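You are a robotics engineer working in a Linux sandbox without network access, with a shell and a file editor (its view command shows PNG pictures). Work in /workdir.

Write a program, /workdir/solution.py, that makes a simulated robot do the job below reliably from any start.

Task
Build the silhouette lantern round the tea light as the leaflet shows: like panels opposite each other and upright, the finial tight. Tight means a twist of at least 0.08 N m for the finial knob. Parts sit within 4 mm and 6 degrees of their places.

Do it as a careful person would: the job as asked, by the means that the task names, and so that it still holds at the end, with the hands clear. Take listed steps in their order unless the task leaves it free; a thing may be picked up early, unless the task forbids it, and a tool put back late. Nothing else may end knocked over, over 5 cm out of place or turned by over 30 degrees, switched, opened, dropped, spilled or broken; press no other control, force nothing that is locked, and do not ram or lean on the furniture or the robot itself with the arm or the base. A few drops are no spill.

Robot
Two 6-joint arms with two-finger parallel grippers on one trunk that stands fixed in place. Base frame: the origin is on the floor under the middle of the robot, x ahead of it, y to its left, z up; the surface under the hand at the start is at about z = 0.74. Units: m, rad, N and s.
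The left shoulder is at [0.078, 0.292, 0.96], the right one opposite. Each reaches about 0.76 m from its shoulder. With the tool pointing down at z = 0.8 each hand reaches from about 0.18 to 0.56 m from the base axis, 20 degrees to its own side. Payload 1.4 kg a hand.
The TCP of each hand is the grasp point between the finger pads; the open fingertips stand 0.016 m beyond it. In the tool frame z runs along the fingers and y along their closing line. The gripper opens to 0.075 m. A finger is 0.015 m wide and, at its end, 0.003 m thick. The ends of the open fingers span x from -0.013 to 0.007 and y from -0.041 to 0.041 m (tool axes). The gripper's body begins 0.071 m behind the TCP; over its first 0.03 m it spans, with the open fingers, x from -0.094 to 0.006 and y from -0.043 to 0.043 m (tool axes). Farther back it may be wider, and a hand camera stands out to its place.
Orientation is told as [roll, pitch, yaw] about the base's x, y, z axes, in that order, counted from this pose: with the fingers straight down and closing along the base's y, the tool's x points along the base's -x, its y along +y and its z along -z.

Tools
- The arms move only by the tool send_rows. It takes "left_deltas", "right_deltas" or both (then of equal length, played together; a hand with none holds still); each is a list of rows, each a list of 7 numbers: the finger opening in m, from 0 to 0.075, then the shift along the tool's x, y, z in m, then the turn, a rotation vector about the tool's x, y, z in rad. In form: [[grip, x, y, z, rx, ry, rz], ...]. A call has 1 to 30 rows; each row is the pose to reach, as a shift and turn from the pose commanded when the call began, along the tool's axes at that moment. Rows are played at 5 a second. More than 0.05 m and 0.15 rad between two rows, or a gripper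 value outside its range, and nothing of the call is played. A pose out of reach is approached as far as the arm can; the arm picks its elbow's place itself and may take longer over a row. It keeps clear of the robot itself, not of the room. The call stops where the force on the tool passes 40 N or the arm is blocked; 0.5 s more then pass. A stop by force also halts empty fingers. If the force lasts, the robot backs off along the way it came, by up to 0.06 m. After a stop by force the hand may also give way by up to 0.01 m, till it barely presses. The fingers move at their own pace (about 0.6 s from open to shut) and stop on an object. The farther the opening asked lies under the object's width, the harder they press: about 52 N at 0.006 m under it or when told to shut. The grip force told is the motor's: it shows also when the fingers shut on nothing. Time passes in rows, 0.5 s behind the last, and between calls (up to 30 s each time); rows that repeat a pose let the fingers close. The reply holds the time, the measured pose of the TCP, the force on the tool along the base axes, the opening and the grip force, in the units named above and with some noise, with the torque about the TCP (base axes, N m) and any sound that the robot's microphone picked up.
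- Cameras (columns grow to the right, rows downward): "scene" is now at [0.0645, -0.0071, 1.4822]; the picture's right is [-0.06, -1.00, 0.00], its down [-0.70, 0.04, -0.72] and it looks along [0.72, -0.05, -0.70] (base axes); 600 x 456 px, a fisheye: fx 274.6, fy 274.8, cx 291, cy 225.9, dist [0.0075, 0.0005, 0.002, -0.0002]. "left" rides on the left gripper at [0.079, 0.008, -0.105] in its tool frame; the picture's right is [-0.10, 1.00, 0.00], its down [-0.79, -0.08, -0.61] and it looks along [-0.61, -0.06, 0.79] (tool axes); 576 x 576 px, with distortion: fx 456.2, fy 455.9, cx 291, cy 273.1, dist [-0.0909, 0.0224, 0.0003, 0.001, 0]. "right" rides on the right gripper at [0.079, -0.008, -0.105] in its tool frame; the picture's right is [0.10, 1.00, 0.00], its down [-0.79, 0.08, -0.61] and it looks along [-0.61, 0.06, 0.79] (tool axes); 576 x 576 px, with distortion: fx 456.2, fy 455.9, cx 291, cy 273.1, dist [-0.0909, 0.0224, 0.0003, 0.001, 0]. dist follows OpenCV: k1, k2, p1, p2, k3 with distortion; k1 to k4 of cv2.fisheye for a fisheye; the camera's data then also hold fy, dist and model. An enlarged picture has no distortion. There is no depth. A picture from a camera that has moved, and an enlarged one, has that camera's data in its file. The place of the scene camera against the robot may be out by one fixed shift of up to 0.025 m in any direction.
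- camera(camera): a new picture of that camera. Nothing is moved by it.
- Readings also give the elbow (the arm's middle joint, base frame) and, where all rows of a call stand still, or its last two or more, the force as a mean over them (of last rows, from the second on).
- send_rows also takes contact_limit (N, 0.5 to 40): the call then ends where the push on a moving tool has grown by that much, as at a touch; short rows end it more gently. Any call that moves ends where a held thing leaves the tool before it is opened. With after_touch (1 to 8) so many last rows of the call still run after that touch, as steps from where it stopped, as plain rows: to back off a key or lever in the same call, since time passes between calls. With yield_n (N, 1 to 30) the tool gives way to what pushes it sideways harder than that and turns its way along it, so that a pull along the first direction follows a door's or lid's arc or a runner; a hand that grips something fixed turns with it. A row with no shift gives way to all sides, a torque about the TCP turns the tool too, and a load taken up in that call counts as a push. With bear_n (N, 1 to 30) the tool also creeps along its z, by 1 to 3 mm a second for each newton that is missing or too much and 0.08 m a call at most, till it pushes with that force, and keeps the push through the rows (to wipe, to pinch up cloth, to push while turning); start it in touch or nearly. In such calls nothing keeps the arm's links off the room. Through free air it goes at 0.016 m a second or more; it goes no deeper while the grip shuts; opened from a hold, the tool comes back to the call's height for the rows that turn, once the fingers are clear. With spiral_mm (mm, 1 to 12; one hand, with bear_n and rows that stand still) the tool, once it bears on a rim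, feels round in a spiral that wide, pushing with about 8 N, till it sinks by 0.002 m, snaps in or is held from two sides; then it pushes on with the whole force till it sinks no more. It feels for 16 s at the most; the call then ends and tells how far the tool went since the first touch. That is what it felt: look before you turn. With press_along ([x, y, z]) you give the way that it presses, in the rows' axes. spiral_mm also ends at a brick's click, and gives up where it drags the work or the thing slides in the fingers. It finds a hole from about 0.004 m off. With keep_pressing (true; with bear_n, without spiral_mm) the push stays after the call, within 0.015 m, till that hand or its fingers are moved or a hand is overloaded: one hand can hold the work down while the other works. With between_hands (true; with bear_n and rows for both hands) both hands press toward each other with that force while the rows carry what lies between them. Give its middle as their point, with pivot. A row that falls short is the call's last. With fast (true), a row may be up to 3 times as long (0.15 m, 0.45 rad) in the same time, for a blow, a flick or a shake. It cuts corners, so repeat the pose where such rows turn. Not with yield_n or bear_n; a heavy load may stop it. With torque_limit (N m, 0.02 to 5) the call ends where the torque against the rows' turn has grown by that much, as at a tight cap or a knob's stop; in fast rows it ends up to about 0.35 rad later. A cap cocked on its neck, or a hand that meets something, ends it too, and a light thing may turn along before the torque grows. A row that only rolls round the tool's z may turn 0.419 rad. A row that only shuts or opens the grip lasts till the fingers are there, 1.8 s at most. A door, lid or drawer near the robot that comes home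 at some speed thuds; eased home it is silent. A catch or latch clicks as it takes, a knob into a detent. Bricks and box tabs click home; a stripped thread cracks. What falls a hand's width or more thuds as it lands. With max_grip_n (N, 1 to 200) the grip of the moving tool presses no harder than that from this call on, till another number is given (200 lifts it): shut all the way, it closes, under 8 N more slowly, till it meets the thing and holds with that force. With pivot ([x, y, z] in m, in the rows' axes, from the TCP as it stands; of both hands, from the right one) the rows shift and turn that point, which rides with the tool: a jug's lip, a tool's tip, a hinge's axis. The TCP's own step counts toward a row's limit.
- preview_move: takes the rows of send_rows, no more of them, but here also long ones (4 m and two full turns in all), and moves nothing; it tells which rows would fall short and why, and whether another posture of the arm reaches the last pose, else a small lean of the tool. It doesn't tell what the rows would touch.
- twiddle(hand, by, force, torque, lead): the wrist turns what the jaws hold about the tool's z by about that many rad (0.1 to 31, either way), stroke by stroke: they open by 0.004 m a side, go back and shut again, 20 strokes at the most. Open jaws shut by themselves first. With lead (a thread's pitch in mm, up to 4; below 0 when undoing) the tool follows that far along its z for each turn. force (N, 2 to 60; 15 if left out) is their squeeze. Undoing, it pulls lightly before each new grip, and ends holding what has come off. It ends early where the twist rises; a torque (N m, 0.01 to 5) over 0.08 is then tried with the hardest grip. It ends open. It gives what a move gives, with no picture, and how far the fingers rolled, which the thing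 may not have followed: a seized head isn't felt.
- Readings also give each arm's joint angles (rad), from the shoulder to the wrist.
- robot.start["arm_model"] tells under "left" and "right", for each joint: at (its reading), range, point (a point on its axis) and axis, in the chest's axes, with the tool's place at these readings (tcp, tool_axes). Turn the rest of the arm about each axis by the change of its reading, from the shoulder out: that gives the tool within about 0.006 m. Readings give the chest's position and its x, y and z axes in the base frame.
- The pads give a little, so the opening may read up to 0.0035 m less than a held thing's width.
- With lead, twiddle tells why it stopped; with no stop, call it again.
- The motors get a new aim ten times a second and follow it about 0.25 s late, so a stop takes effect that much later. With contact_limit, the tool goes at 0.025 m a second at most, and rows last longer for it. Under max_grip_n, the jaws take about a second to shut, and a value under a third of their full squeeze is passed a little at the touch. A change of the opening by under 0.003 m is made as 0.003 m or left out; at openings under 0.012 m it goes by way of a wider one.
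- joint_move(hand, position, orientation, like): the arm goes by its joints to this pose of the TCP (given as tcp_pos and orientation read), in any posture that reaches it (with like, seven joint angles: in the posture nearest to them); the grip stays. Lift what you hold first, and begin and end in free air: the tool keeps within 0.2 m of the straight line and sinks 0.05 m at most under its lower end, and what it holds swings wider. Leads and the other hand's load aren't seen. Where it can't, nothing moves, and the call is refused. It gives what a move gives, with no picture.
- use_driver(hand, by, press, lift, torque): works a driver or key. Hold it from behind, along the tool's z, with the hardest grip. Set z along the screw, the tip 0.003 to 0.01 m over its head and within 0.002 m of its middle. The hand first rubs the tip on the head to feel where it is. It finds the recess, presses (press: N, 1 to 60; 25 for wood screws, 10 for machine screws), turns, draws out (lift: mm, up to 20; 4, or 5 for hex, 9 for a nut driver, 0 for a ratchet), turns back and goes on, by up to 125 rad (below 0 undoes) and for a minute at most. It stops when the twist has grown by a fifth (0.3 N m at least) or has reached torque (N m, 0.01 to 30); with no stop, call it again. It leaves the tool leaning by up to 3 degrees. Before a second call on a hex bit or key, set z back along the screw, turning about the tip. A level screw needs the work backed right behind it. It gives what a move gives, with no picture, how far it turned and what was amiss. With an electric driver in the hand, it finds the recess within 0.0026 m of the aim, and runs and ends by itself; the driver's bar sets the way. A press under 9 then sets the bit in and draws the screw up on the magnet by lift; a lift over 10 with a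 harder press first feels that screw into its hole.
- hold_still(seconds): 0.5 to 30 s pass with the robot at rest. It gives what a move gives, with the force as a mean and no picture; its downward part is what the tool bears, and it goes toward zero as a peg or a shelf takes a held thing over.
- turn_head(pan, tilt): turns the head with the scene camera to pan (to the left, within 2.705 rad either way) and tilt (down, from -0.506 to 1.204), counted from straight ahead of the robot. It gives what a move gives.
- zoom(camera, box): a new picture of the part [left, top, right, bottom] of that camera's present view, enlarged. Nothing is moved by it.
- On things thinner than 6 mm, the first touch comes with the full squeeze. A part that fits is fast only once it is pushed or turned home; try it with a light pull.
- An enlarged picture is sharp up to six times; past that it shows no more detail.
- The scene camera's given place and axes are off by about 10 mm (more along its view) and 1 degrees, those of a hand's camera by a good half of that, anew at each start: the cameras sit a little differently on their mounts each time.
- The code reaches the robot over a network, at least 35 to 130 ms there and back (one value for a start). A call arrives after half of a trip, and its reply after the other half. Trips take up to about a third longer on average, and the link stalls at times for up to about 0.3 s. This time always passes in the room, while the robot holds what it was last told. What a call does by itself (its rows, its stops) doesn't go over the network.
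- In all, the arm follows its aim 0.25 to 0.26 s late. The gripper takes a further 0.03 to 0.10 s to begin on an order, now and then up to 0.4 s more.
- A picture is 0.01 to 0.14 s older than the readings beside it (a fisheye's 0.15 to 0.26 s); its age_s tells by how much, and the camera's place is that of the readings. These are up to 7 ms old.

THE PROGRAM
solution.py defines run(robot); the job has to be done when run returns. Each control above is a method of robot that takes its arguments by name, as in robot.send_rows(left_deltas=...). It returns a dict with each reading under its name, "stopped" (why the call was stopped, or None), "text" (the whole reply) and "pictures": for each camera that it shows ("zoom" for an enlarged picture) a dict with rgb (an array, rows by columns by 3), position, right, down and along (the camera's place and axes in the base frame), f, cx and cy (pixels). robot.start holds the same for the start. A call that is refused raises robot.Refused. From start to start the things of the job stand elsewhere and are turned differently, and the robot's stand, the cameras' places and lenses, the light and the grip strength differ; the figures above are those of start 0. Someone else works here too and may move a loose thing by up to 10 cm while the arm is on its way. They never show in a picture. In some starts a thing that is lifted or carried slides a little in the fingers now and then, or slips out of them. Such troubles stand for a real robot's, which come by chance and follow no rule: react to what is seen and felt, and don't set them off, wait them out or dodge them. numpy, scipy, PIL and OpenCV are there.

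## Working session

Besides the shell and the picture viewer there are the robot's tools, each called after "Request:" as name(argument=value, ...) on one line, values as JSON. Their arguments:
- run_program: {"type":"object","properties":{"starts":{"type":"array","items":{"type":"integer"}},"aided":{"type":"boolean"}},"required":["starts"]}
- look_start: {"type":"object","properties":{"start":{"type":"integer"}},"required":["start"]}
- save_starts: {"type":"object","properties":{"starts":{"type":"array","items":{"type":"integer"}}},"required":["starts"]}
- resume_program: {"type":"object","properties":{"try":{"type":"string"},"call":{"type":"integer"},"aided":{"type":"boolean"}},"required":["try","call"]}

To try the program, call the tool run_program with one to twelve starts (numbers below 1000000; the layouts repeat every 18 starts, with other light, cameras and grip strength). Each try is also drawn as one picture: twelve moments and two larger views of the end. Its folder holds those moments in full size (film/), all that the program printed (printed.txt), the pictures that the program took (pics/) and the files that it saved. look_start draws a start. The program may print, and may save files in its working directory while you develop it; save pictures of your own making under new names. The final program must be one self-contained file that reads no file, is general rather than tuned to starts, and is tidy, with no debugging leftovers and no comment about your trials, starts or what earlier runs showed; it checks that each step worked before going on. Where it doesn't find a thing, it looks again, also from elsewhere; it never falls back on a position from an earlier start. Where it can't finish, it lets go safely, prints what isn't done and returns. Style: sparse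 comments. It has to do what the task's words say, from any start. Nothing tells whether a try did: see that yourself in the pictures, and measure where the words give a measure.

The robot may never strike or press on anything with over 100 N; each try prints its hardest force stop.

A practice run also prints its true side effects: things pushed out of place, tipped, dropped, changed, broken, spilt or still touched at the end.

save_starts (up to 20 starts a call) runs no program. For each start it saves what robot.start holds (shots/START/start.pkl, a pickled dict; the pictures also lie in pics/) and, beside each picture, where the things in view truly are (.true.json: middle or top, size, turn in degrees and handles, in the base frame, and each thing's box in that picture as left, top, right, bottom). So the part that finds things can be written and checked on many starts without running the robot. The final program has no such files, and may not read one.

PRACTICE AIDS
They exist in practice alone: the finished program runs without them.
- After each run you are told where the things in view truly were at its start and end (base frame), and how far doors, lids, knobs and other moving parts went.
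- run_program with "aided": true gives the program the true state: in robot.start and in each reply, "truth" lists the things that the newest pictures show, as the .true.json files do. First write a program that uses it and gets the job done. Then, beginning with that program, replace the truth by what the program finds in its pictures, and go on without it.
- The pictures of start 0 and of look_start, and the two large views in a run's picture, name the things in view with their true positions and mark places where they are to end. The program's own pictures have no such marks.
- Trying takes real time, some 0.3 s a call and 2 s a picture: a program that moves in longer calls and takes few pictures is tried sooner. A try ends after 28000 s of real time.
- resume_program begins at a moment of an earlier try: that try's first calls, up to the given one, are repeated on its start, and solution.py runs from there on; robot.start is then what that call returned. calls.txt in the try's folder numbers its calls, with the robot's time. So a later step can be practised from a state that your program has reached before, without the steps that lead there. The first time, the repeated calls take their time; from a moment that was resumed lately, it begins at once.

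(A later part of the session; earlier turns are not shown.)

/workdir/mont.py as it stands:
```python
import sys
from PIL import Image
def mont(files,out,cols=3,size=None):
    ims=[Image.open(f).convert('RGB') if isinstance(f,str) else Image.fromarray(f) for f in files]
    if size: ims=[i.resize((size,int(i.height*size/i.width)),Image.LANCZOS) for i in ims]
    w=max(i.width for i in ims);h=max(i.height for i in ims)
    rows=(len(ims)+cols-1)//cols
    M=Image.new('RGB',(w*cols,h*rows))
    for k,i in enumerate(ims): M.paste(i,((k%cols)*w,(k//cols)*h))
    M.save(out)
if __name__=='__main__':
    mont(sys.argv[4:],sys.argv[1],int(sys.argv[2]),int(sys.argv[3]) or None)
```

```bash
cd /workdir && ls -la . src dev runs && cat build.sh
```

```text
.:
total 80
drwxr-xr-x  9 agent agent  4096 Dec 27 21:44 .
drwxr-xr-x 22 root  root   4096 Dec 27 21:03 ..
drwxr-xr-x  2 agent agent  4096 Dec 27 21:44 __pycache__
-rwxr-xr-x  1 agent agent   288 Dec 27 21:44 build.sh
drwxr-xr-x  2 agent agent  4096 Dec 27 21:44 dev
-rw-r--r--  1 agent agent   578 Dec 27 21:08 mont.py
drwxr-xr-x  2 agent agent  4096 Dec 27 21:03 pics
drwxr-xr-x  7 agent agent  4096 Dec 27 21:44 runs
drwxr-xr-x 20 agent agent  4096 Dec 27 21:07 shots
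-rw-r--r--  1 agent agent 29032 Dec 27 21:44 solution.py
drwxr-xr-x  2 agent agent  4096 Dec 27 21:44 src
drwxr-xr-x  3 agent agent  4096 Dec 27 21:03 start0

dev:
total 44
drwxr-xr-x 2 agent agent 4096 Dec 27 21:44 .
drwxr-xr-x 9 agent agent 4096 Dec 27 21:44 ..
-rw-r--r-- 1 agent agent 1344 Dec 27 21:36 ba.py
-rw-r--r-- 1 agent agent 1131 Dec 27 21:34 ba2.py
-rw-r--r-- 1 agent agent 1672 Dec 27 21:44 exp1.py
-rw-r--r-- 1 agent agent 3676 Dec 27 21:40 fing.py
-rw-r--r-- 1 agent agent 4040 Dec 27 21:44 harness.py
-rw-r--r-- 1 agent agent 1445 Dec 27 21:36 kfit.py
-rw-r--r-- 1 agent agent 1028 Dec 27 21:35 kin.py
-rw-r--r-- 1 agent agent 1600 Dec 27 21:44 off.py
-rw-r--r-- 1 agent agent 3339 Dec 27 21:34 trk.py

runs:
total 28
drwxr-xr-x 7 agent agent 4096 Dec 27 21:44 .
drwxr-xr-x 9 agent agent 4096 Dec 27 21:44 ..
drwxr-xr-x 4 agent agent 4096 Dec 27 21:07 002_start0
drwxr-xr-x 4 agent agent 4096 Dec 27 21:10 003_start0
drwxr-xr-x 4 agent agent 4096 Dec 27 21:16 004_start0
drwxr-xr-x 4 agent agent 4096 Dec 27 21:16 004_start4
drwxr-xr-x 4 agent agent 4096 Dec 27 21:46 005_start0

src:
total 40
drwxr-xr-x 2 agent agent 4096 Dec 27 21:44 .
drwxr-xr-x 9 agent agent 4096 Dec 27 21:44 ..
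-rw-r--r-- 1 agent agent 1598 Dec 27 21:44 a_geom.py
-rw-r--r-- 1 agent agent 2930 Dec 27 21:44 b_shape.py
-rw-r--r-- 1 agent agent 8686 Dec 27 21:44 c_vision.py
-rw-r--r-- 1 agent agent 2557 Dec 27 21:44 d_models.py
-rw-r--r-- 1 agent agent 7549 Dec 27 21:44 e_arm.py
#!/bin/bash
# ./build.sh            -> final solution.py ; ./build.sh exp.py -> dev build with harness + experiment
cd /workdir
if [ -z "$1" ]; then cat src/*.py > solution.py; else cat src/*.py dev/harness.py "$@" > solution.py; fi
python3 -m py_compile solution.py && wc -l solution.py
```

```bash
cd /workdir && cat src/a_geom.py src/b_shape.py src/c_vision.py
```

```text
import numpy as np
from scipy import ndimage as ndi
from scipy.spatial import ConvexHull
from scipy.spatial.transform import Rotation

MM = 0.001
DEG = np.pi / 180
EX, EY, EZ = np.eye(3)
DOWN = np.diag([-1.0, 1.0, -1.0])


class Failed(Exception):
    pass


# ---------------------------------------------------------------- geometry

def unit(v):
    return v / np.linalg.norm(v, axis=-1, keepdims=True)


def turn(w):
    a = np.sqrt(w[0] ** 2 + w[1] ** 2 + w[2] ** 2)
    if a < 1e-12:
        return np.eye(3)
    k = np.array([[0, -w[2], w[1]], [w[2], 0, -w[0]], [-w[1], w[0], 0]]) / a
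    return np.eye(3) + np.sin(a) * k + (1 - np.cos(a)) * k @ k


def turn_of(R):
    return Rotation.from_matrix(R[:3, :3]).as_rotvec()


def pose(p=(0, 0, 0), R=None):
    T = np.eye(4)
    T[:3, 3] = p
    if R is not None:
        T[:3, :3] = R
    return T


def twist(x):
    return pose(x[:3], turn(x[3:6]))


def twist_of(T):
    return np.r_[T[:3, 3], turn_of(T)]


def inv(T):
    return pose(-T[:3, :3].T @ T[:3, 3], T[:3, :3].T)


def apply(T, P):
    return np.asarray(P, float) @ T[:3, :3].T + T[:3, 3]


def gap(A, B):
    """Shift and turn from pose A to pose B, in the outer frame."""
    return np.r_[B[:3, 3] - A[:3, 3], turn_of(B[:3, :3] @ A[:3, :3].T)]


def nudged(T, d):
    d = np.r_[d, np.zeros(6 - len(d))]
    return pose(T[:3, 3] + d[:3], turn(d[3:]) @ T[:3, :3])


def jacobian(fn, x, step=1e-6):
    y = fn(x)
    return y, np.stack([(fn(x + step * e) - y) / step for e in np.eye(len(x))], -1)


def wrap(a, period=2 * np.pi):
    return (a + period / 2) % period - period / 2


# ---------------------------------------------------------------- shapes

DARK = np.ones(3) / np.sqrt(3)
ANY = np.zeros(3)


def edge(a, b, face, out, behind=ANY, tint=ANY, step=3 * MM):
    """Samples of an edge: point, tangent, face normal, way off the face, a normal that has to
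    look away from the camera, and the colour change met on leaving the face."""
    a, b = np.asarray(a, float), np.asarray(b, float)
    n = max(1, round(np.linalg.norm(b - a) / step))
    points = a + (b - a) * (0.05 + 0.9 * (np.arange(n)[:, None] + 0.5) / n)
    return np.c_[points, np.tile(np.r_[unit(b - a), face, out, behind, tint], (n, 1))]


def outline(points, tint=ANY, folds=None, step=3 * MM):
    """The edges of a convex piece: its silhouette and, if a tint is given for them, its sharp folds."""
    hull = ConvexHull(points)
    normals, found = hull.equations[:, :3], []
    for i, corners in enumerate(hull.simplices):
        for k, j in enumerate(hull.neighbors[i]):
            cos = normals[i] @ normals[j]
            if cos < 0.9999:
                a, b = hull.points[np.delete(corners, k)]
                out = unit(normals[j] - cos * normals[i])
                found.append(edge(a, b, normals[i], out, normals[j], tint, step))
                if folds is not None and cos < 0.9 and tuple(normals[i, ::-1]) > tuple(normals[j, ::-1]):
                    found.append(edge(a, b, normals[i], out, -normals[j], folds, step))
    return np.vstack(found)


def square(centre, half, inward, tint, step):
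    sign = -1 if inward else 1
    return np.vstack([edge(centre + half * (d - e), centre + half * (d + e), EZ, sign * d, ANY, tint, step)
                      for d, e in ((EX, EY), (EY, EX), (-EX, EY), (-EY, EX))])


def box(xs, ys, zs):
    return np.array([[x, y, z] for x in xs for y in ys for z in zs]) * MM


def lathe(profile, n=36):
    a = np.arange(n) * 2 * np.pi / n
    return np.vstack([np.c_[r * np.cos(a), r * np.sin(a), np.full(n, z)] for r, z in profile]) * MM


class Shape:
    """Convex pieces, which hide and obstruct, and the edges that are looked for in pictures."""

    def __init__(self, pieces, edges=(), black=False):
        self.pieces, self.black = pieces, black
        self.planes = [np.unique(ConvexHull(p).equations.round(7), axis=0) for p in pieces]
        self.edges = np.vstack(edges) if len(edges) else np.zeros((0, 18))


class Frame:
    """A pose, in the world or on a parent; with a spread it is free to be fitted."""

    def __init__(self, T, spread=None, parent=None, shape=None, seen=True):
        self.T, self.parent, self.shape, self.seen = T, parent, shape, seen
        self.spread = None if spread is None else np.asarray(spread, float) * MM
        self.support = 0.0

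    def world(self):
        return self.T if self.parent is None else self.parent.world() @ self.T

    def chain(self):
        return [self] + (self.parent.chain() if self.parent else [])


# ---------------------------------------------------------------- model fitting in pictures

class View:
    def __init__(self, picture, eye=None):
        self.rgb, self.f = picture["rgb"], picture["f"]
        self.centre = np.array([picture["cx"], picture["cy"]])
        self.size = np.array(self.rgb.shape[1::-1])
        self.eye = eye or Frame(told_pose(picture))
        self.tone = np.sqrt(self.rgb.astype(np.float32) + 4)
        self.soft = ndi.gaussian_filter(self.tone, (0.9, 0.9, 0))
        self.grain = float(np.median(np.abs(self.soft[:, 2:] - self.soft[:, :-2])))
        self.slopes = {}

    def pixels(self, world):
        P = apply(inv(self.eye.world()), world)
        return P[..., :2] / np.maximum(P[..., 2:], 1e-3) * self.f + self.centre

    def rays(self, uv):
        uv = (np.asarray(uv, float) - self.centre) / self.f
        return unit(np.concatenate([uv, np.ones_like(uv[..., :1])], -1)) @ self.eye.world()[:3, :3].T

    def holds(self, uv, margin=5):
        return ((uv > margin) & (uv < self.size - 1 - margin)).all(-1)

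    def colours(self, uv):
        at = [uv[..., 1], uv[..., 0]]
        return np.stack([ndi.map_coordinates(self.soft[..., k], at, order=1, mode="nearest") for k in range(3)], -1)

    def slope(self, blur):
        if blur not in self.slopes:
            smooth = ndi.gaussian_filter(self.tone, (blur, blur, 0))
            self.slopes[blur] = np.stack(np.gradient(smooth, axis=(1, 0)), -1) * 2.5 * blur
        return self.slopes[blur]


def told_pose(picture):
    u, _, vt = np.linalg.svd(np.array([picture["right"], picture["down"], picture["along"]]).T)
    return pose(picture["position"], u @ vt)


def ray_hits(origin, points, body, swell):
    """For rays from origin (0) through points (1): where each first enters the body, else inf."""
    back = inv(body.world())
    start = apply(back, origin)
    ways = apply(back, points) - start
    first = np.full(len(points), np.inf)
    for planes in body.shape.planes:
        height = planes[:, :3] @ start + planes[:, 3] - swell
        if (height < 0).all():
            continue
        rate = ways @ planes[:, :3].T
        t = -height / np.where(np.abs(rate) < 1e-12, 1e-12, rate)
        enter = np.where(rate < 0, t, 0).max(1)
        leave = np.where(rate >= 0, t, np.inf).min(1)
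        first = np.where(enter < leave, np.minimum(first, enter), first)
    return first


def visible_edges(view, body, others):
    T, origin = body.world(), view.eye.world()[:3, 3]
    E = body.shape.edges
    towards = unit(apply(inv(T), origin) - E[:, :3])
    E = E[((E[:, 6:9] * towards).sum(1) > 0) & ((E[:, 12:15] * towards).sum(1) <= 0)]
    E = E[view.holds(view.pixels(apply(T, E[:, :3])))]
    points = apply(T, E[:, :3])
    keep = ray_hits(origin, points, body, -0.15 * MM) > 0.999
    for other in others:
        if other is not body:
            hit = ray_hits(origin, points, other, 0)
            keep &= np.isinf(hit) if body.shape.black and other.shape.black else hit > 0.997
    return E[keep]


def projected(view, T, E):
    points = apply(T, E[:, :3])
    uv = view.pixels(points)
    along = unit(view.pixels(points + 1e-5 * E[:, 3:6] @ T[:3, :3].T) - uv)
    normal = np.c_[-along[:, 1], along[:, 0]]
    outward = view.pixels(points + 1e-5 * E[:, 9:12] @ T[:3, :3].T) - uv
    return uv, normal * np.where((normal * outward).sum(1) < 0, -1, 1)[:, None]


def contrast(change, tint):
    return np.where(tint.any(-1), (change * tint).sum(-1), np.linalg.norm(change, axis=-1))


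def edge_score(view, uv, normal, tint, blur):
    """How well edges with these normals show at uv (any leading axes), from 0 to 1."""
    at = np.clip(np.rint(uv).astype(int), 0, view.size - 1)
    slope = view.slope(blur)[at[..., 1], at[..., 0]]
    across = contrast((slope * normal[..., None, :]).sum(-1), tint)
    along = np.linalg.norm(slope[..., 0] * normal[..., 1:] - slope[..., 1] * normal[..., :1], axis=-1)
    across = np.maximum(across - along, 0)
    return across / (across + 0.8) * view.holds(uv, 0)


def best_shift(view, uv, normal, tint, reach):
    shift, pick = np.zeros(2), slice(None, None, 1 + len(uv) // 160)
    while reach > 2:
        step = max(1, int(np.ceil(reach / 18)))
        line = np.arange(-np.ceil(reach / step), np.ceil(reach / step) + 1) * step
        grid = np.stack(np.meshgrid(line, line), -1).reshape(-1, 2)
        score = edge_score(view, uv[pick] + shift + grid[:, None], normal[pick], tint[pick], 1 + (step > 1) + (step > 3))
        shift = shift + grid[np.argmax(score.mean(1) * (1 - 0.15 * (grid ** 2).sum(1) / reach ** 2))]
        reach = 1.5 * step
    return shift


def find_edges(view, uv, normal, tint, reach):
    s = np.arange(-np.ceil(reach) - 1.5, np.ceil(reach) + 1.6, 0.5)
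    along = np.c_[-normal[:, 1], normal[:, 0]][:, None]
    line = uv[:, None] + s[:, None] * normal[:, None]
    profile = sum(view.colours(line + k * along) for k in (-2.2, 0, 2.2)) / 3
    rise, s = contrast(profile[:, 4:] - profile[:, :-4], tint[:, None]), s[2:-2]
    a, b, c = rise[:, :-2], rise[:, 1:-1], rise[:, 2:]
    merit = np.where((b >= a) & (b >= c), b * np.exp(-0.5 * (s[1:-1] / reach) ** 2), -1)
    rows, i = np.arange(len(uv)), merit.argmax(1)
    a, b, c = a[rows, i], b[rows, i], c[rows, i]
    offset = s[1:-1][i] + 0.25 * (a - c) / np.minimum(a - 2 * b + c, -1e-6)
    floor = 0.06 + 3 * view.grain
    weight = np.clip(b / floor - 1, 0, 1) * (merit[rows, i] > 0)
    return uv + np.clip(offset, s[0], s[-1])[:, None] * normal, weight


def fit(views, bodies, reach, pairs=None, stages=(1.0, 0.7, 0.45, 0.3, 0.3)):
    """Moves the free frames of the views and bodies till the bodies' edges lie on those of the
    pictures. reach (m) is how far a body may appear from where it is expected. Each body's
    support becomes the share of its visible edges that was found."""
    free = []
    for frame in [f for start in [v.eye for v in views] + bodies for f in start.chain()]:
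        if frame.spread is not None and frame not in free:
            free.append(frame)
    priors = [f.T for f in free]
    pairs = pairs or [(v, b) for v in views for b in bodies if b.seen and len(b.shape.edges)]
    matches = []
    for stage, width in enumerate(stages):
        matches = []
        for view, body in pairs:
            E = visible_edges(view, body, bodies)
            if len(E) < 4:
                continue
            T = body.world()
            scale = view.f / np.linalg.norm(apply(T, E[:, :3].mean(0)) - view.eye.world()[:3, 3])
            uv, normal = projected(view, T, E)
            if stage < 2:
                uv = uv + best_shift(view, uv, normal, E[:, 15:], reach * scale / (1 + 3 * stage))
            span = max(1.5, width * (1.2 * MM + 0.15 * reach * (stage < 2)) * scale + 0.6)
            found, weight = find_edges(view, uv, normal, E[:, 15:], span)
            matches.append((view, body, E, found, normal, weight, span, 0.4 + 0.12 * MM * scale))
        for _ in range(4):
            adjust(free, priors, matches)
    for body in bodies:
        body.shares = {}
    for view, body, E, found, normal, weight, _, noise in matches:
        miss = ((view.pixels(apply(body.world(), E[:, :3])) - found) * normal).sum(1)
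        body.shares[view] = (((np.abs(miss) < 1.5 * noise) & (weight > 0.3)).sum(), len(E))
    for body in bodies:
        hits, total = np.sum([(0, 4), *body.shares.values()], 0)
        body.support = hits / total
    return matches


def adjust(free, priors, matches):
    if not free:
        return
    spread = np.concatenate([f.spread for f in free])
    H = np.diag(spread ** -2)
    g = np.concatenate([twist_of(inv(T) @ f.T) for T, f in zip(priors, free)]) / spread ** 2
    for view, body, E, found, normal, weight, span, noise in matches:
        points, eye = apply(body.world(), E[:, :3]), view.eye.world()
        P = apply(inv(eye), points)
        miss = ((P[:, :2] / P[:, 2:] * view.f + view.centre - found) * normal).sum(1)
        pull = np.c_[normal, -(normal * P[:, :2]).sum(1) / P[:, 2]] * view.f / P[:, 2:] @ eye[:3, :3].T
        J = np.zeros((len(E), len(spread)))
        for sign, start in ((1, body), (-1, view.eye)):
            for frame in start.chain():
                if frame in free:
                    F, k = frame.world(), 6 * free.index(frame)
                    J[:, k:k + 6] += sign * np.c_[pull @ F[:3, :3], np.cross(points - F[:3, 3], pull) @ F[:3, :3]]
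        w = weight / (1 + (miss / (0.3 * span)) ** 2) / noise ** 2
        H += J.T @ (J * w[:, None])
        g += J.T @ (w * miss)
    step = -np.linalg.solve(H, g)
    for k, frame in enumerate(free):
        frame.T = frame.T @ twist(step[6 * k:6 * k + 6])
```

```bash
cd /workdir && cat src/d_models.py src/e_arm.py dev/harness.py dev/exp1.py dev/off.py
```

```text
# ---------------------------------------------------------------- the kit and the gripper (mm)

SOCKET = 36 * MM
BASE_HEIGHT = 26 * MM
CORNERS = [np.array([a, b, 0]) * SOCKET for a, b in ((1, -1), (1, 1), (-1, -1), (-1, 1))]


def base_shape():
    a = np.arange(40) * np.pi / 20
    ring = [edge(r * MM * (d - 0.05 * e) + 6.2 * MM * EZ, r * MM * (d + 0.05 * e) + 6.2 * MM * EZ, EZ, s * d, s * d)
            for d, e in zip(np.c_[np.cos(a), np.sin(a), 0 * a], np.c_[-np.sin(a), np.cos(a), 0 * a])
            for r, s in ((22.6, 1), (20.4, -1))]
    holes = [square(c, 6.25 * MM, True, -DARK, 2.2 * MM) for c in CORNERS]
    return Shape([box((-54, 54), (-54, 54), (-26, 0))], [square(ANY, 54 * MM, False, ANY, 4 * MM), *holes, *ring])


def post_shape():
    """Origin at the middle of its foot."""
    edges = []
    for a in (-1, 1):
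        for b in (-1, 1):
            E = outline(box((1.8 * a, 6 * a), (1.8 * b, 6 * b), (0, 108)), DARK, step=2.5 * MM)
            outer = np.abs(E[:, :2]) > 5.9 * MM
            edges.append(E[np.where(np.abs(E[:, 5]) > 0.5, outer.all(1), outer.any(1))])
    return Shape([box((-6, 6), (-6, 6), (0, 108))], edges, black=True)


def panel_shape():
    """Origin at the middle of its lower edge, x along that edge."""
    plate = box((-32.5, 32.5), (-1.2, 1.2), (0, 86))
    return Shape([plate], [outline(plate, folds=ANY)])


def finger_shape(opening):
    edges = []
    for side in (1, -1):
        tip, kink, shoulder, nail, heel, back = (
            np.array([[4.5, 2.2, 14.9], [6.6, 6.3, -14.6], [7, 19.5, -46], [4.5, -0.6, 14.9], [-8.2, -0.6, 14.7],
                      [-34.6, 0.3, -18.9]]) * MM + opening / 2 * EY) * [1, side, 1]
        out = side * EY
        edges += [edge(tip, kink, EX, out, ANY, DARK), edge(kink, shoulder, EX, out, ANY, DARK),
                  edge(nail, tip, EX, EZ, ANY, DARK, 1.4 * MM), edge(nail, heel, -out, EZ, ANY, DARK),
                  edge(heel, back, -out, -EX, ANY, DARK)]
    return Shape([], edges)


def gripper_shape(opening):
    y = opening / MM / 2 - 1
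    pieces = [box((-94, 8), (-50, 50), (-101, -58)), box((-80, -8), (-36, 36), (-240, -101)),
              box((62, 100), (-24, 24), (-130, -108))]
    for side in (1, -1):
        levels = [box(xs, (side * y, side * (y + t)), (z,))
                  for xs, t, z in (((-10, 6), 4.5, 16), ((-33, 8), 8.5, -14.6), ((-75, 9), 26, -58))]
        pieces += [np.vstack(levels[:2]), np.vstack(levels[1:])]
    return Shape(pieces, black=True)


BASE, POST, PANEL = base_shape(), post_shape(), panel_shape()


# ---------------------------------------------------------------- arms

JOINTS = [0, 1, 3, 4, 5, 6]
OPEN = 0.075
LEVER = np.array([1, 1, 1, 0.15, 0.15, 0.15])


def upright(yaw, lean):
    """Tool axes with the closing line level, the camera behind and the fingers leaning ahead."""
    return turn(yaw * EZ) @ turn(-lean * EY) @ DOWN


class Arm:
    def __init__(self, robot, name):
        self.robot, self.name, self.side = robot, name, 1 if name == "left" else -1
        model, chest = robot.start["arm_model"][name], np.array(robot.start["chest position"])
        self.zero = np.array(model["at"])[JOINTS]
        self.points = np.array(model["point"])[JOINTS] + chest
        self.axes = unit(np.array(model["axis"])[JOINTS])
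        self.low, self.high = np.array(model["range"])[JOINTS].T
        u, _, vt = np.linalg.svd(np.array(model["tool_axes"]).T)
        self.rest = pose(np.array(model["tcp"]) + chest, u @ vt)
        self.note(robot.start)
        self.mount = inv(self.told) @ told_pose(robot.start["pictures"][name])
        self.command, self.aim, self.grip = self.told, self.q, OPEN
        self.errors, self.sightings, self.patch = np.zeros(15), [], np.eye(4)
        self.lead = np.outer([-1, 1], [0.008, 0.012, 0.012, 0.02, 0.005, 0.005])

    def links(self, q):
        T, axes, points = np.eye(4), [], []
        for axis, point, angle in zip(self.axes, self.points, q - self.zero):
            axes.append(T[:3, :3] @ axis)
            points.append(apply(T, point))
            R = turn(axis * angle)
            T = T @ pose(point - R @ point, R)
        return T @ self.rest, np.array(axes), np.array(points)

    def forward(self, q):
        return self.links(q)[0]

    def rates(self, q):
        T, axes, points = self.links(q)
        return T, np.r_[np.cross(axes, T[:3, 3] - points).T, axes.T]

    def inverse(self, goal, q):
        for _ in range(25):
            T, J = self.rates(q)
            miss = gap(T, goal)
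            if np.abs(miss).max() < 2e-6:
                return q
            q = q + np.clip(np.linalg.solve(J.T @ J + 1e-6 * np.eye(6), J.T @ miss), -0.4, 0.4)
        return None

    def modelled(self, q, errors):
        return pose(errors[6:9]) @ self.forward(q + errors[:6]) @ twist(errors[9:])

    def tool(self, q=None):
        """Where the tool truly is at these joint readings, as far as the camera has told."""
        return self.modelled(self.q if q is None else q, self.errors) @ self.patch

    def joints(self, goal, near=None, margin=0.04):
        if near is None:
            bearing = np.arctan2(*(goal[:3, 3] - self.points[0])[1::-1])
            yaw = np.arctan2(-goal[0, 1], goal[1, 1])
            near = np.array([-self.side * bearing, 0.8, 1.1, 1.2, 1.57, self.side * wrap(yaw - bearing)])
        e = self.errors
        q = self.inverse(pose(-e[6:9]) @ goal @ inv(twist(e[9:]) @ self.patch), near + e[:6])
        if q is None:
            return None
        q = q - e[:6]
        return q if min((q - self.low).min(), (self.high - q).min(), q[2] - 0.25) > margin else None

    def learn(self, eye):
        """Takes in a measured pose of the hand's camera."""
        self.sightings = (self.sightings + [(self.q, eye @ inv(self.mount))])[-40:]
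        chosen = self.sightings[::-1]
        chosen = [s for k, s in enumerate(chosen) if all(np.abs(s[0] - o[0]).max() > 0.04 for o in chosen[:k])]
        self.sightings = chosen[::-1]
        spread = np.array([50] * 6 + [15] * 3 + [2.5] * 3 + [8] * 3) * MM

        def misses(errors):
            rows = [gap(self.modelled(q, errors), T) * LEVER / (0.8 * MM) for q, T in chosen]
            return np.concatenate(rows + [errors / spread])

        for _ in range(2 if len(chosen) < 4 else 1):
            miss, J = jacobian(misses, self.errors)
            self.errors = self.errors - np.linalg.lstsq(J, miss, rcond=None)[0]
        self.patch = inv(self.modelled(self.q, self.errors)) @ chosen[0][1]

    def note(self, reply):
        R = Rotation.from_euler("xyz", reply[self.name + "_orientation"]).as_matrix()
        self.told = pose(reply[self.name + "_tcp_pos"], R @ DOWN)
        read = np.array(reply[self.name + "_joint angles"])[JOINTS]
        q = self.inverse(self.told, read)
        self.q = read if q is None else q
        self.width = reply[self.name + "_gripper_width"]
        self.reply = reply

    def jump(self, q):
        """Goes there by the joints, which also makes the commanded pose known."""
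        T = self.forward(q)
        angles = Rotation.from_matrix(T[:3, :3] @ DOWN).as_euler("xyz")
        self.note(self.robot.joint_move(hand=self.name, position=T[:3, 3].tolist(), orientation=angles.tolist(),
                                        like=np.insert(q, 2, 0).tolist()))
        self.command, self.aim = T, q

    def play(self, aims, rest=2):
        """Sends joint aims as rows; says whether all were played."""
        rows, last = [], self.aim
        for aim in aims:
            aim = np.clip(aim, self.low + 0.004, self.high - 0.004)
            step = gap(self.forward(last), self.forward(aim))
            n = int(max(np.linalg.norm(step[:3]) / 0.04, np.linalg.norm(step[3:]) / 0.13)) + 1
            rows += list(np.linspace(last, aim, n + 1)[1:])
            last = aim
        rows += [last] * rest
        for k in range(0, len(rows), 30):
            part = rows[k:k + 30]
            deltas = [[self.grip, *twist_of(inv(self.command) @ self.forward(q))] for q in part]
            reply = self.robot.send_rows(**{self.name + "_deltas": deltas})
            self.note(reply)
            if reply["stopped"] or "out of reach" in reply["text"]:
                self.command, self.aim = self.told, self.q
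                return False
            self.command, self.aim = self.forward(part[-1]), part[-1]
        return True

    def follow(self, path, adapt=True):
        """Moves through joint positions, leading each joint by what its friction takes."""
        aims, last, first = [], self.q, self.q
        for q in path:
            way = np.sign(q - last) * (np.abs(q - last) > 0.0004)
            aims.append(q + self.lead.mean(0) + way * (self.lead[1] - self.lead[0]) / 2)
            last = q
        done = self.play(aims)
        if done and adapt:
            for j in np.flatnonzero(way):
                self.lead[int(way[j] > 0), j] += 0.7 * np.clip(last[j] - self.q[j], -0.006, 0.006)
        return done

        self.grip = opening
        self.play([], rest=1)

    def zoom(self, corners):
        return self.robot.zoom(camera=self.name, box=[float(c) for c in corners])["pictures"]["zoom"]

    def calibrate(self):
        """Finds the camera's place on the gripper from the fingers' outlines."""
        shots = []
        for opening in (0.04, OPEN):
            self.set_grip(opening)
            self.play([], rest=3)
            shots.append((self.zoom([40, 76, 540, 576]), finger_shape(self.width)))
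        best = None
        for depth in (0, -8 * MM, 8 * MM):
            eye = Frame(self.mount @ pose(depth * EZ), [4, 4, 8, 7, 7, 7])
            views = [View(picture, eye) for picture, _ in shots]
            fingers = [Frame(np.eye(4), shape=shape) for _, shape in shots]
            fit(views, fingers, 14 * MM, pairs=list(zip(views, fingers)))
            support = min(f.support for f in fingers)
            if best is None or support > best[0]:
                best = support, eye.T
        if best[0] > 0.6:
            self.mount = best[1]
        return best[0] > 0.6


# ================= development harness
import pickle, io, time, base64, zlib, traceback, copy
from PIL import Image, ImageDraw
np.set_printoptions(suppress=True, linewidth=220, precision=2)
LOG = []
FITS = []
class Rec:
    def __init__(s, robot):
        s._r = robot; s.start = robot.start; s.Refused = robot.Refused; s.n = 0; s.truth = robot.start.get('truth'); s.t = 0
        LOG.append(('start', {}, strip(robot.start)))
    def __getattr__(s, name):
        fn = getattr(s._r, name)
        def call(**k):
            r = fn(**k); s.n += 1
            s.t = r.get('time', s.t)
            if r.get('pictures') and 'truth' in r: s.truth = r['truth']
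            for p in r.get('pictures', {}).values(): p['call'] = s.n
            LOG.append((name, k, strip(r)))
            odd = [l for l in r.get('text', '').split('\n') if name not in ('zoom', 'camera') and not l.startswith(('time', 'left_', 'right_', 'chest', 'head pan', 'left joints', 'right joints'))]
            if odd or r.get('stopped'): print('   [call %d %s] %s | %s' % (s.n, name, r.get('stopped'), ' / '.join(odd)[:400]))
            return r
        return call
def strip(r):
    r = {k: v for k, v in r.items() if k != 'truth'}
    r['pictures'] = {n: {k: v for k, v in p.items() if k != 'rgb'} for n, p in r.get('pictures', {}).items()}
    return r
class Pk(pickle.Pickler):
    def persistent_id(s, o):
        if isinstance(o, type) and globals().get(o.__name__) is o and o.__module__ == Frame.__module__: return ('g', o.__name__)
        if isinstance(o, Rec): return ('robot',)
        if isinstance(o, Shape):
            for n, v in globals().items():
                if v is o: return ('g', n)
            if getattr(o, 'made', None): return ('made',) + o.made
        if isinstance(o, View): return ('view', o.meta, o.eye)
class Up(pickle.Unpickler):
    robot = None; loader = None
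    def persistent_load(s, p):
        if p[0] == 'g': return globals()[p[1]]
        if p[0] == 'robot': return Up.robot
        if p[0] == 'made': return globals()[p[1]](*p[2])
        if p[0] == 'view': return Up.loader(p[1], p[2]) if Up.loader else None
def dumps(o):
    b = io.BytesIO(); Pk(b).dump(o); return b.getvalue()
def loads(b): return Up(io.BytesIO(b)).load()
def tagged(name):
    fn = globals()[name]
    def make(*a):
        sh = fn(*a); sh.made = (name, a); return sh
    globals()[name] = make
tagged('gripper_shape'); tagged('finger_shape')
_vi = View.__init__
def _view_init(s, picture, eye=None):
    _vi(s, picture, eye); s.meta = {k: v for k, v in picture.items() if k != 'rgb'}
View.__init__ = _view_init
_fit = fit
def sname(b):
    return next((n for n, v in globals().items() if v is b.shape), getattr(b.shape, 'made', ('?',))[0])
def fit(views, bodies, reach, **k):
    for b in bodies: b.shares = {}
    FITS.append(dumps((views, bodies, reach, k)))
    return _fit(views, bodies, reach, **k)
def overlay(view, matches, gamma=.6, scale=1):
    im = Image.fromarray((255 * (view.rgb / 255) ** gamma).astype(np.uint8))
    if scale != 1: im = im.resize((int(im.width * scale), int(im.height * scale)), Image.BICUBIC)
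    d = ImageDraw.Draw(im)
    for v, body, E, found, normal, weight, span, noise in matches:
        if v is view:
            uv = v.pixels(apply(body.world(), E[:, :3])); ok = (abs(((uv - found) * normal).sum(1)) < 1.5 * noise) & (weight > .3)
            for (x, y), o in zip((uv + .5) * scale, ok): d.rectangle([x - .5, y - .5, x + .5, y + .5], fill=(0, 255, 255) if o else (255, 0, 0))
    return np.array(im)
STATES = {}
def checkpoint(name, job):
    STATES[name] = (job.robot.n, dumps(job)); print('## checkpoint', name, 'call', job.robot.n, 't', job.robot.t)
def run(robot):
    rec = Rec(robot); Up.robot = rec; t = time.process_time()
    try:
        dev_main(rec)
    except Exception:
        print(traceback.format_exc())
    finally:
        print('calls', rec.n, 'cpu', round(time.process_time() - t), 'fits', len(FITS))
        pickle.dump(dict(log=LOG, fits=FITS, states=STATES), open('log.pkl', 'wb'))
def dev_main(robot):
    B = pose(np.array([t for t in robot.truth if t['name'] == 'lantern base'][0]['centre']) + [0, 0, .01])
    arms = [Arm(robot, 'left'), Arm(robot, 'right')]
    home = lambda a: a.joints(pose([.3, a.side * .34, .97], upright(0, 0)))
    for a in arms:
        a.jump(home(a)); m = a.mount; print(a.name, 'calib', a.calibrate(), twist_of(inv(m) @ a.mount) * 1000)
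    rng = np.random.default_rng(0)
    for a in arms:
        for k, (yaw, lean, d) in enumerate([(-30, 10, .16), (-80, 25, .15), (0, 25, .15), (-45, 40, .17), (-45, 15, .12)]):
            R = upright(a.side * yaw * DEG, lean * DEG)
            G = pose(B[:3, 3] - R @ [-.055 * d / .15, 0, d], R); q = a.joints(G)
            if q is None: print('no ik'); continue
            a.follow([q]); eye = Frame(a.tool() @ a.mount, [20, 20, 20, 80, 80, 80]); T0 = eye.T
            v = View(a.zoom([60, 20, 520, 480]), eye); base = Frame(B, shape=BASE)
            fit([v], [base, Frame(inv(a.mount), parent=eye, shape=gripper_shape(a.width))], .04 if k == 0 else .012)
            a.learn(eye.T); print(a.name, 'sup %.2f' % base.support, 'pred err', gap(T0, eye.T) * 1000, 'miss q', (a.q - q) * 1000)
        print('errors', a.errors * 1000)
        G0 = a.tool()
        for k in range(10):
            G = nudged(G0, rng.normal(size=6) * [1, 1, 1, 3, 3, 3] * (MM if k % 2 else 6 * MM)); q = a.joints(G, a.q)
            for it in range(3):
                q0 = a.q; a.follow([q])
                print(k, it, 'ask', (q - q0) * 1000, 'miss', (a.q - q) * 1000, 'lead', (a.aim - a.q) * 1000, 'mm', gap(G, a.tool())[:3] * 1000)
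        print('lead', a.lead * 1000)
        a.follow([home(a)])
import glob, sys, json, os
sys.path.insert(0, '/workdir')
for _f in sorted(glob.glob('/workdir/src/*.py')) + ['/workdir/dev/harness.py']: exec(compile(open(_f).read(), _f, 'exec'))
from mont import mont
class Run:
    def __init__(s, pat):
        s.dir = sorted(glob.glob('/workdir/runs/' + pat + '*'))[-1]
        s.__dict__.update(pickle.load(open(s.dir + '/log.pkl', 'rb')))
        s.pics = [(json.load(open(f)), f[:-5] + '.png') for f in sorted(glob.glob(s.dir + '/pics/*zoom.json'), key=lambda f: int(os.path.basename(f).split('_')[0]))]
        metas = [e[2]['pictures']['zoom'] for e in s.log if e[0] == 'zoom']
        s.file = {m['call']: p[1] for m, p in zip(metas[::-1], s.pics[::-1])}; s.meta = {m['call']: m for m in metas}
    def picture(s, call): return dict(s.meta[call], rgb=np.array(Image.open(s.file[call]).convert('RGB')))
    def load(s, b):
        cache = {}
        def loader(m, eye):
            if (m['call'], id(eye)) not in cache: cache[m['call'], id(eye)] = View(s.picture(m['call']), eye)
            return cache[m['call'], id(eye)]
        Up.loader = loader; return loads(b)
    def refit(s, i, **o):
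        views, bodies, reach, k = s.load(s.fits[i]); m = _fit(views, bodies, reach, **k)
        return views, bodies, m
    def show(s, idx, out='/tmp/a.png', cols=3, size=None, **o):
        ims = []
        for i in idx:
            views, bodies, m = s.refit(i); ims += [overlay(v, m, **o) for v in views]
            print(i, [v.meta['call'] for v in views], [(sname(b), round(b.support, 2)) for b in bodies if b.shares])
        mont(ims, out, cols, size)
```

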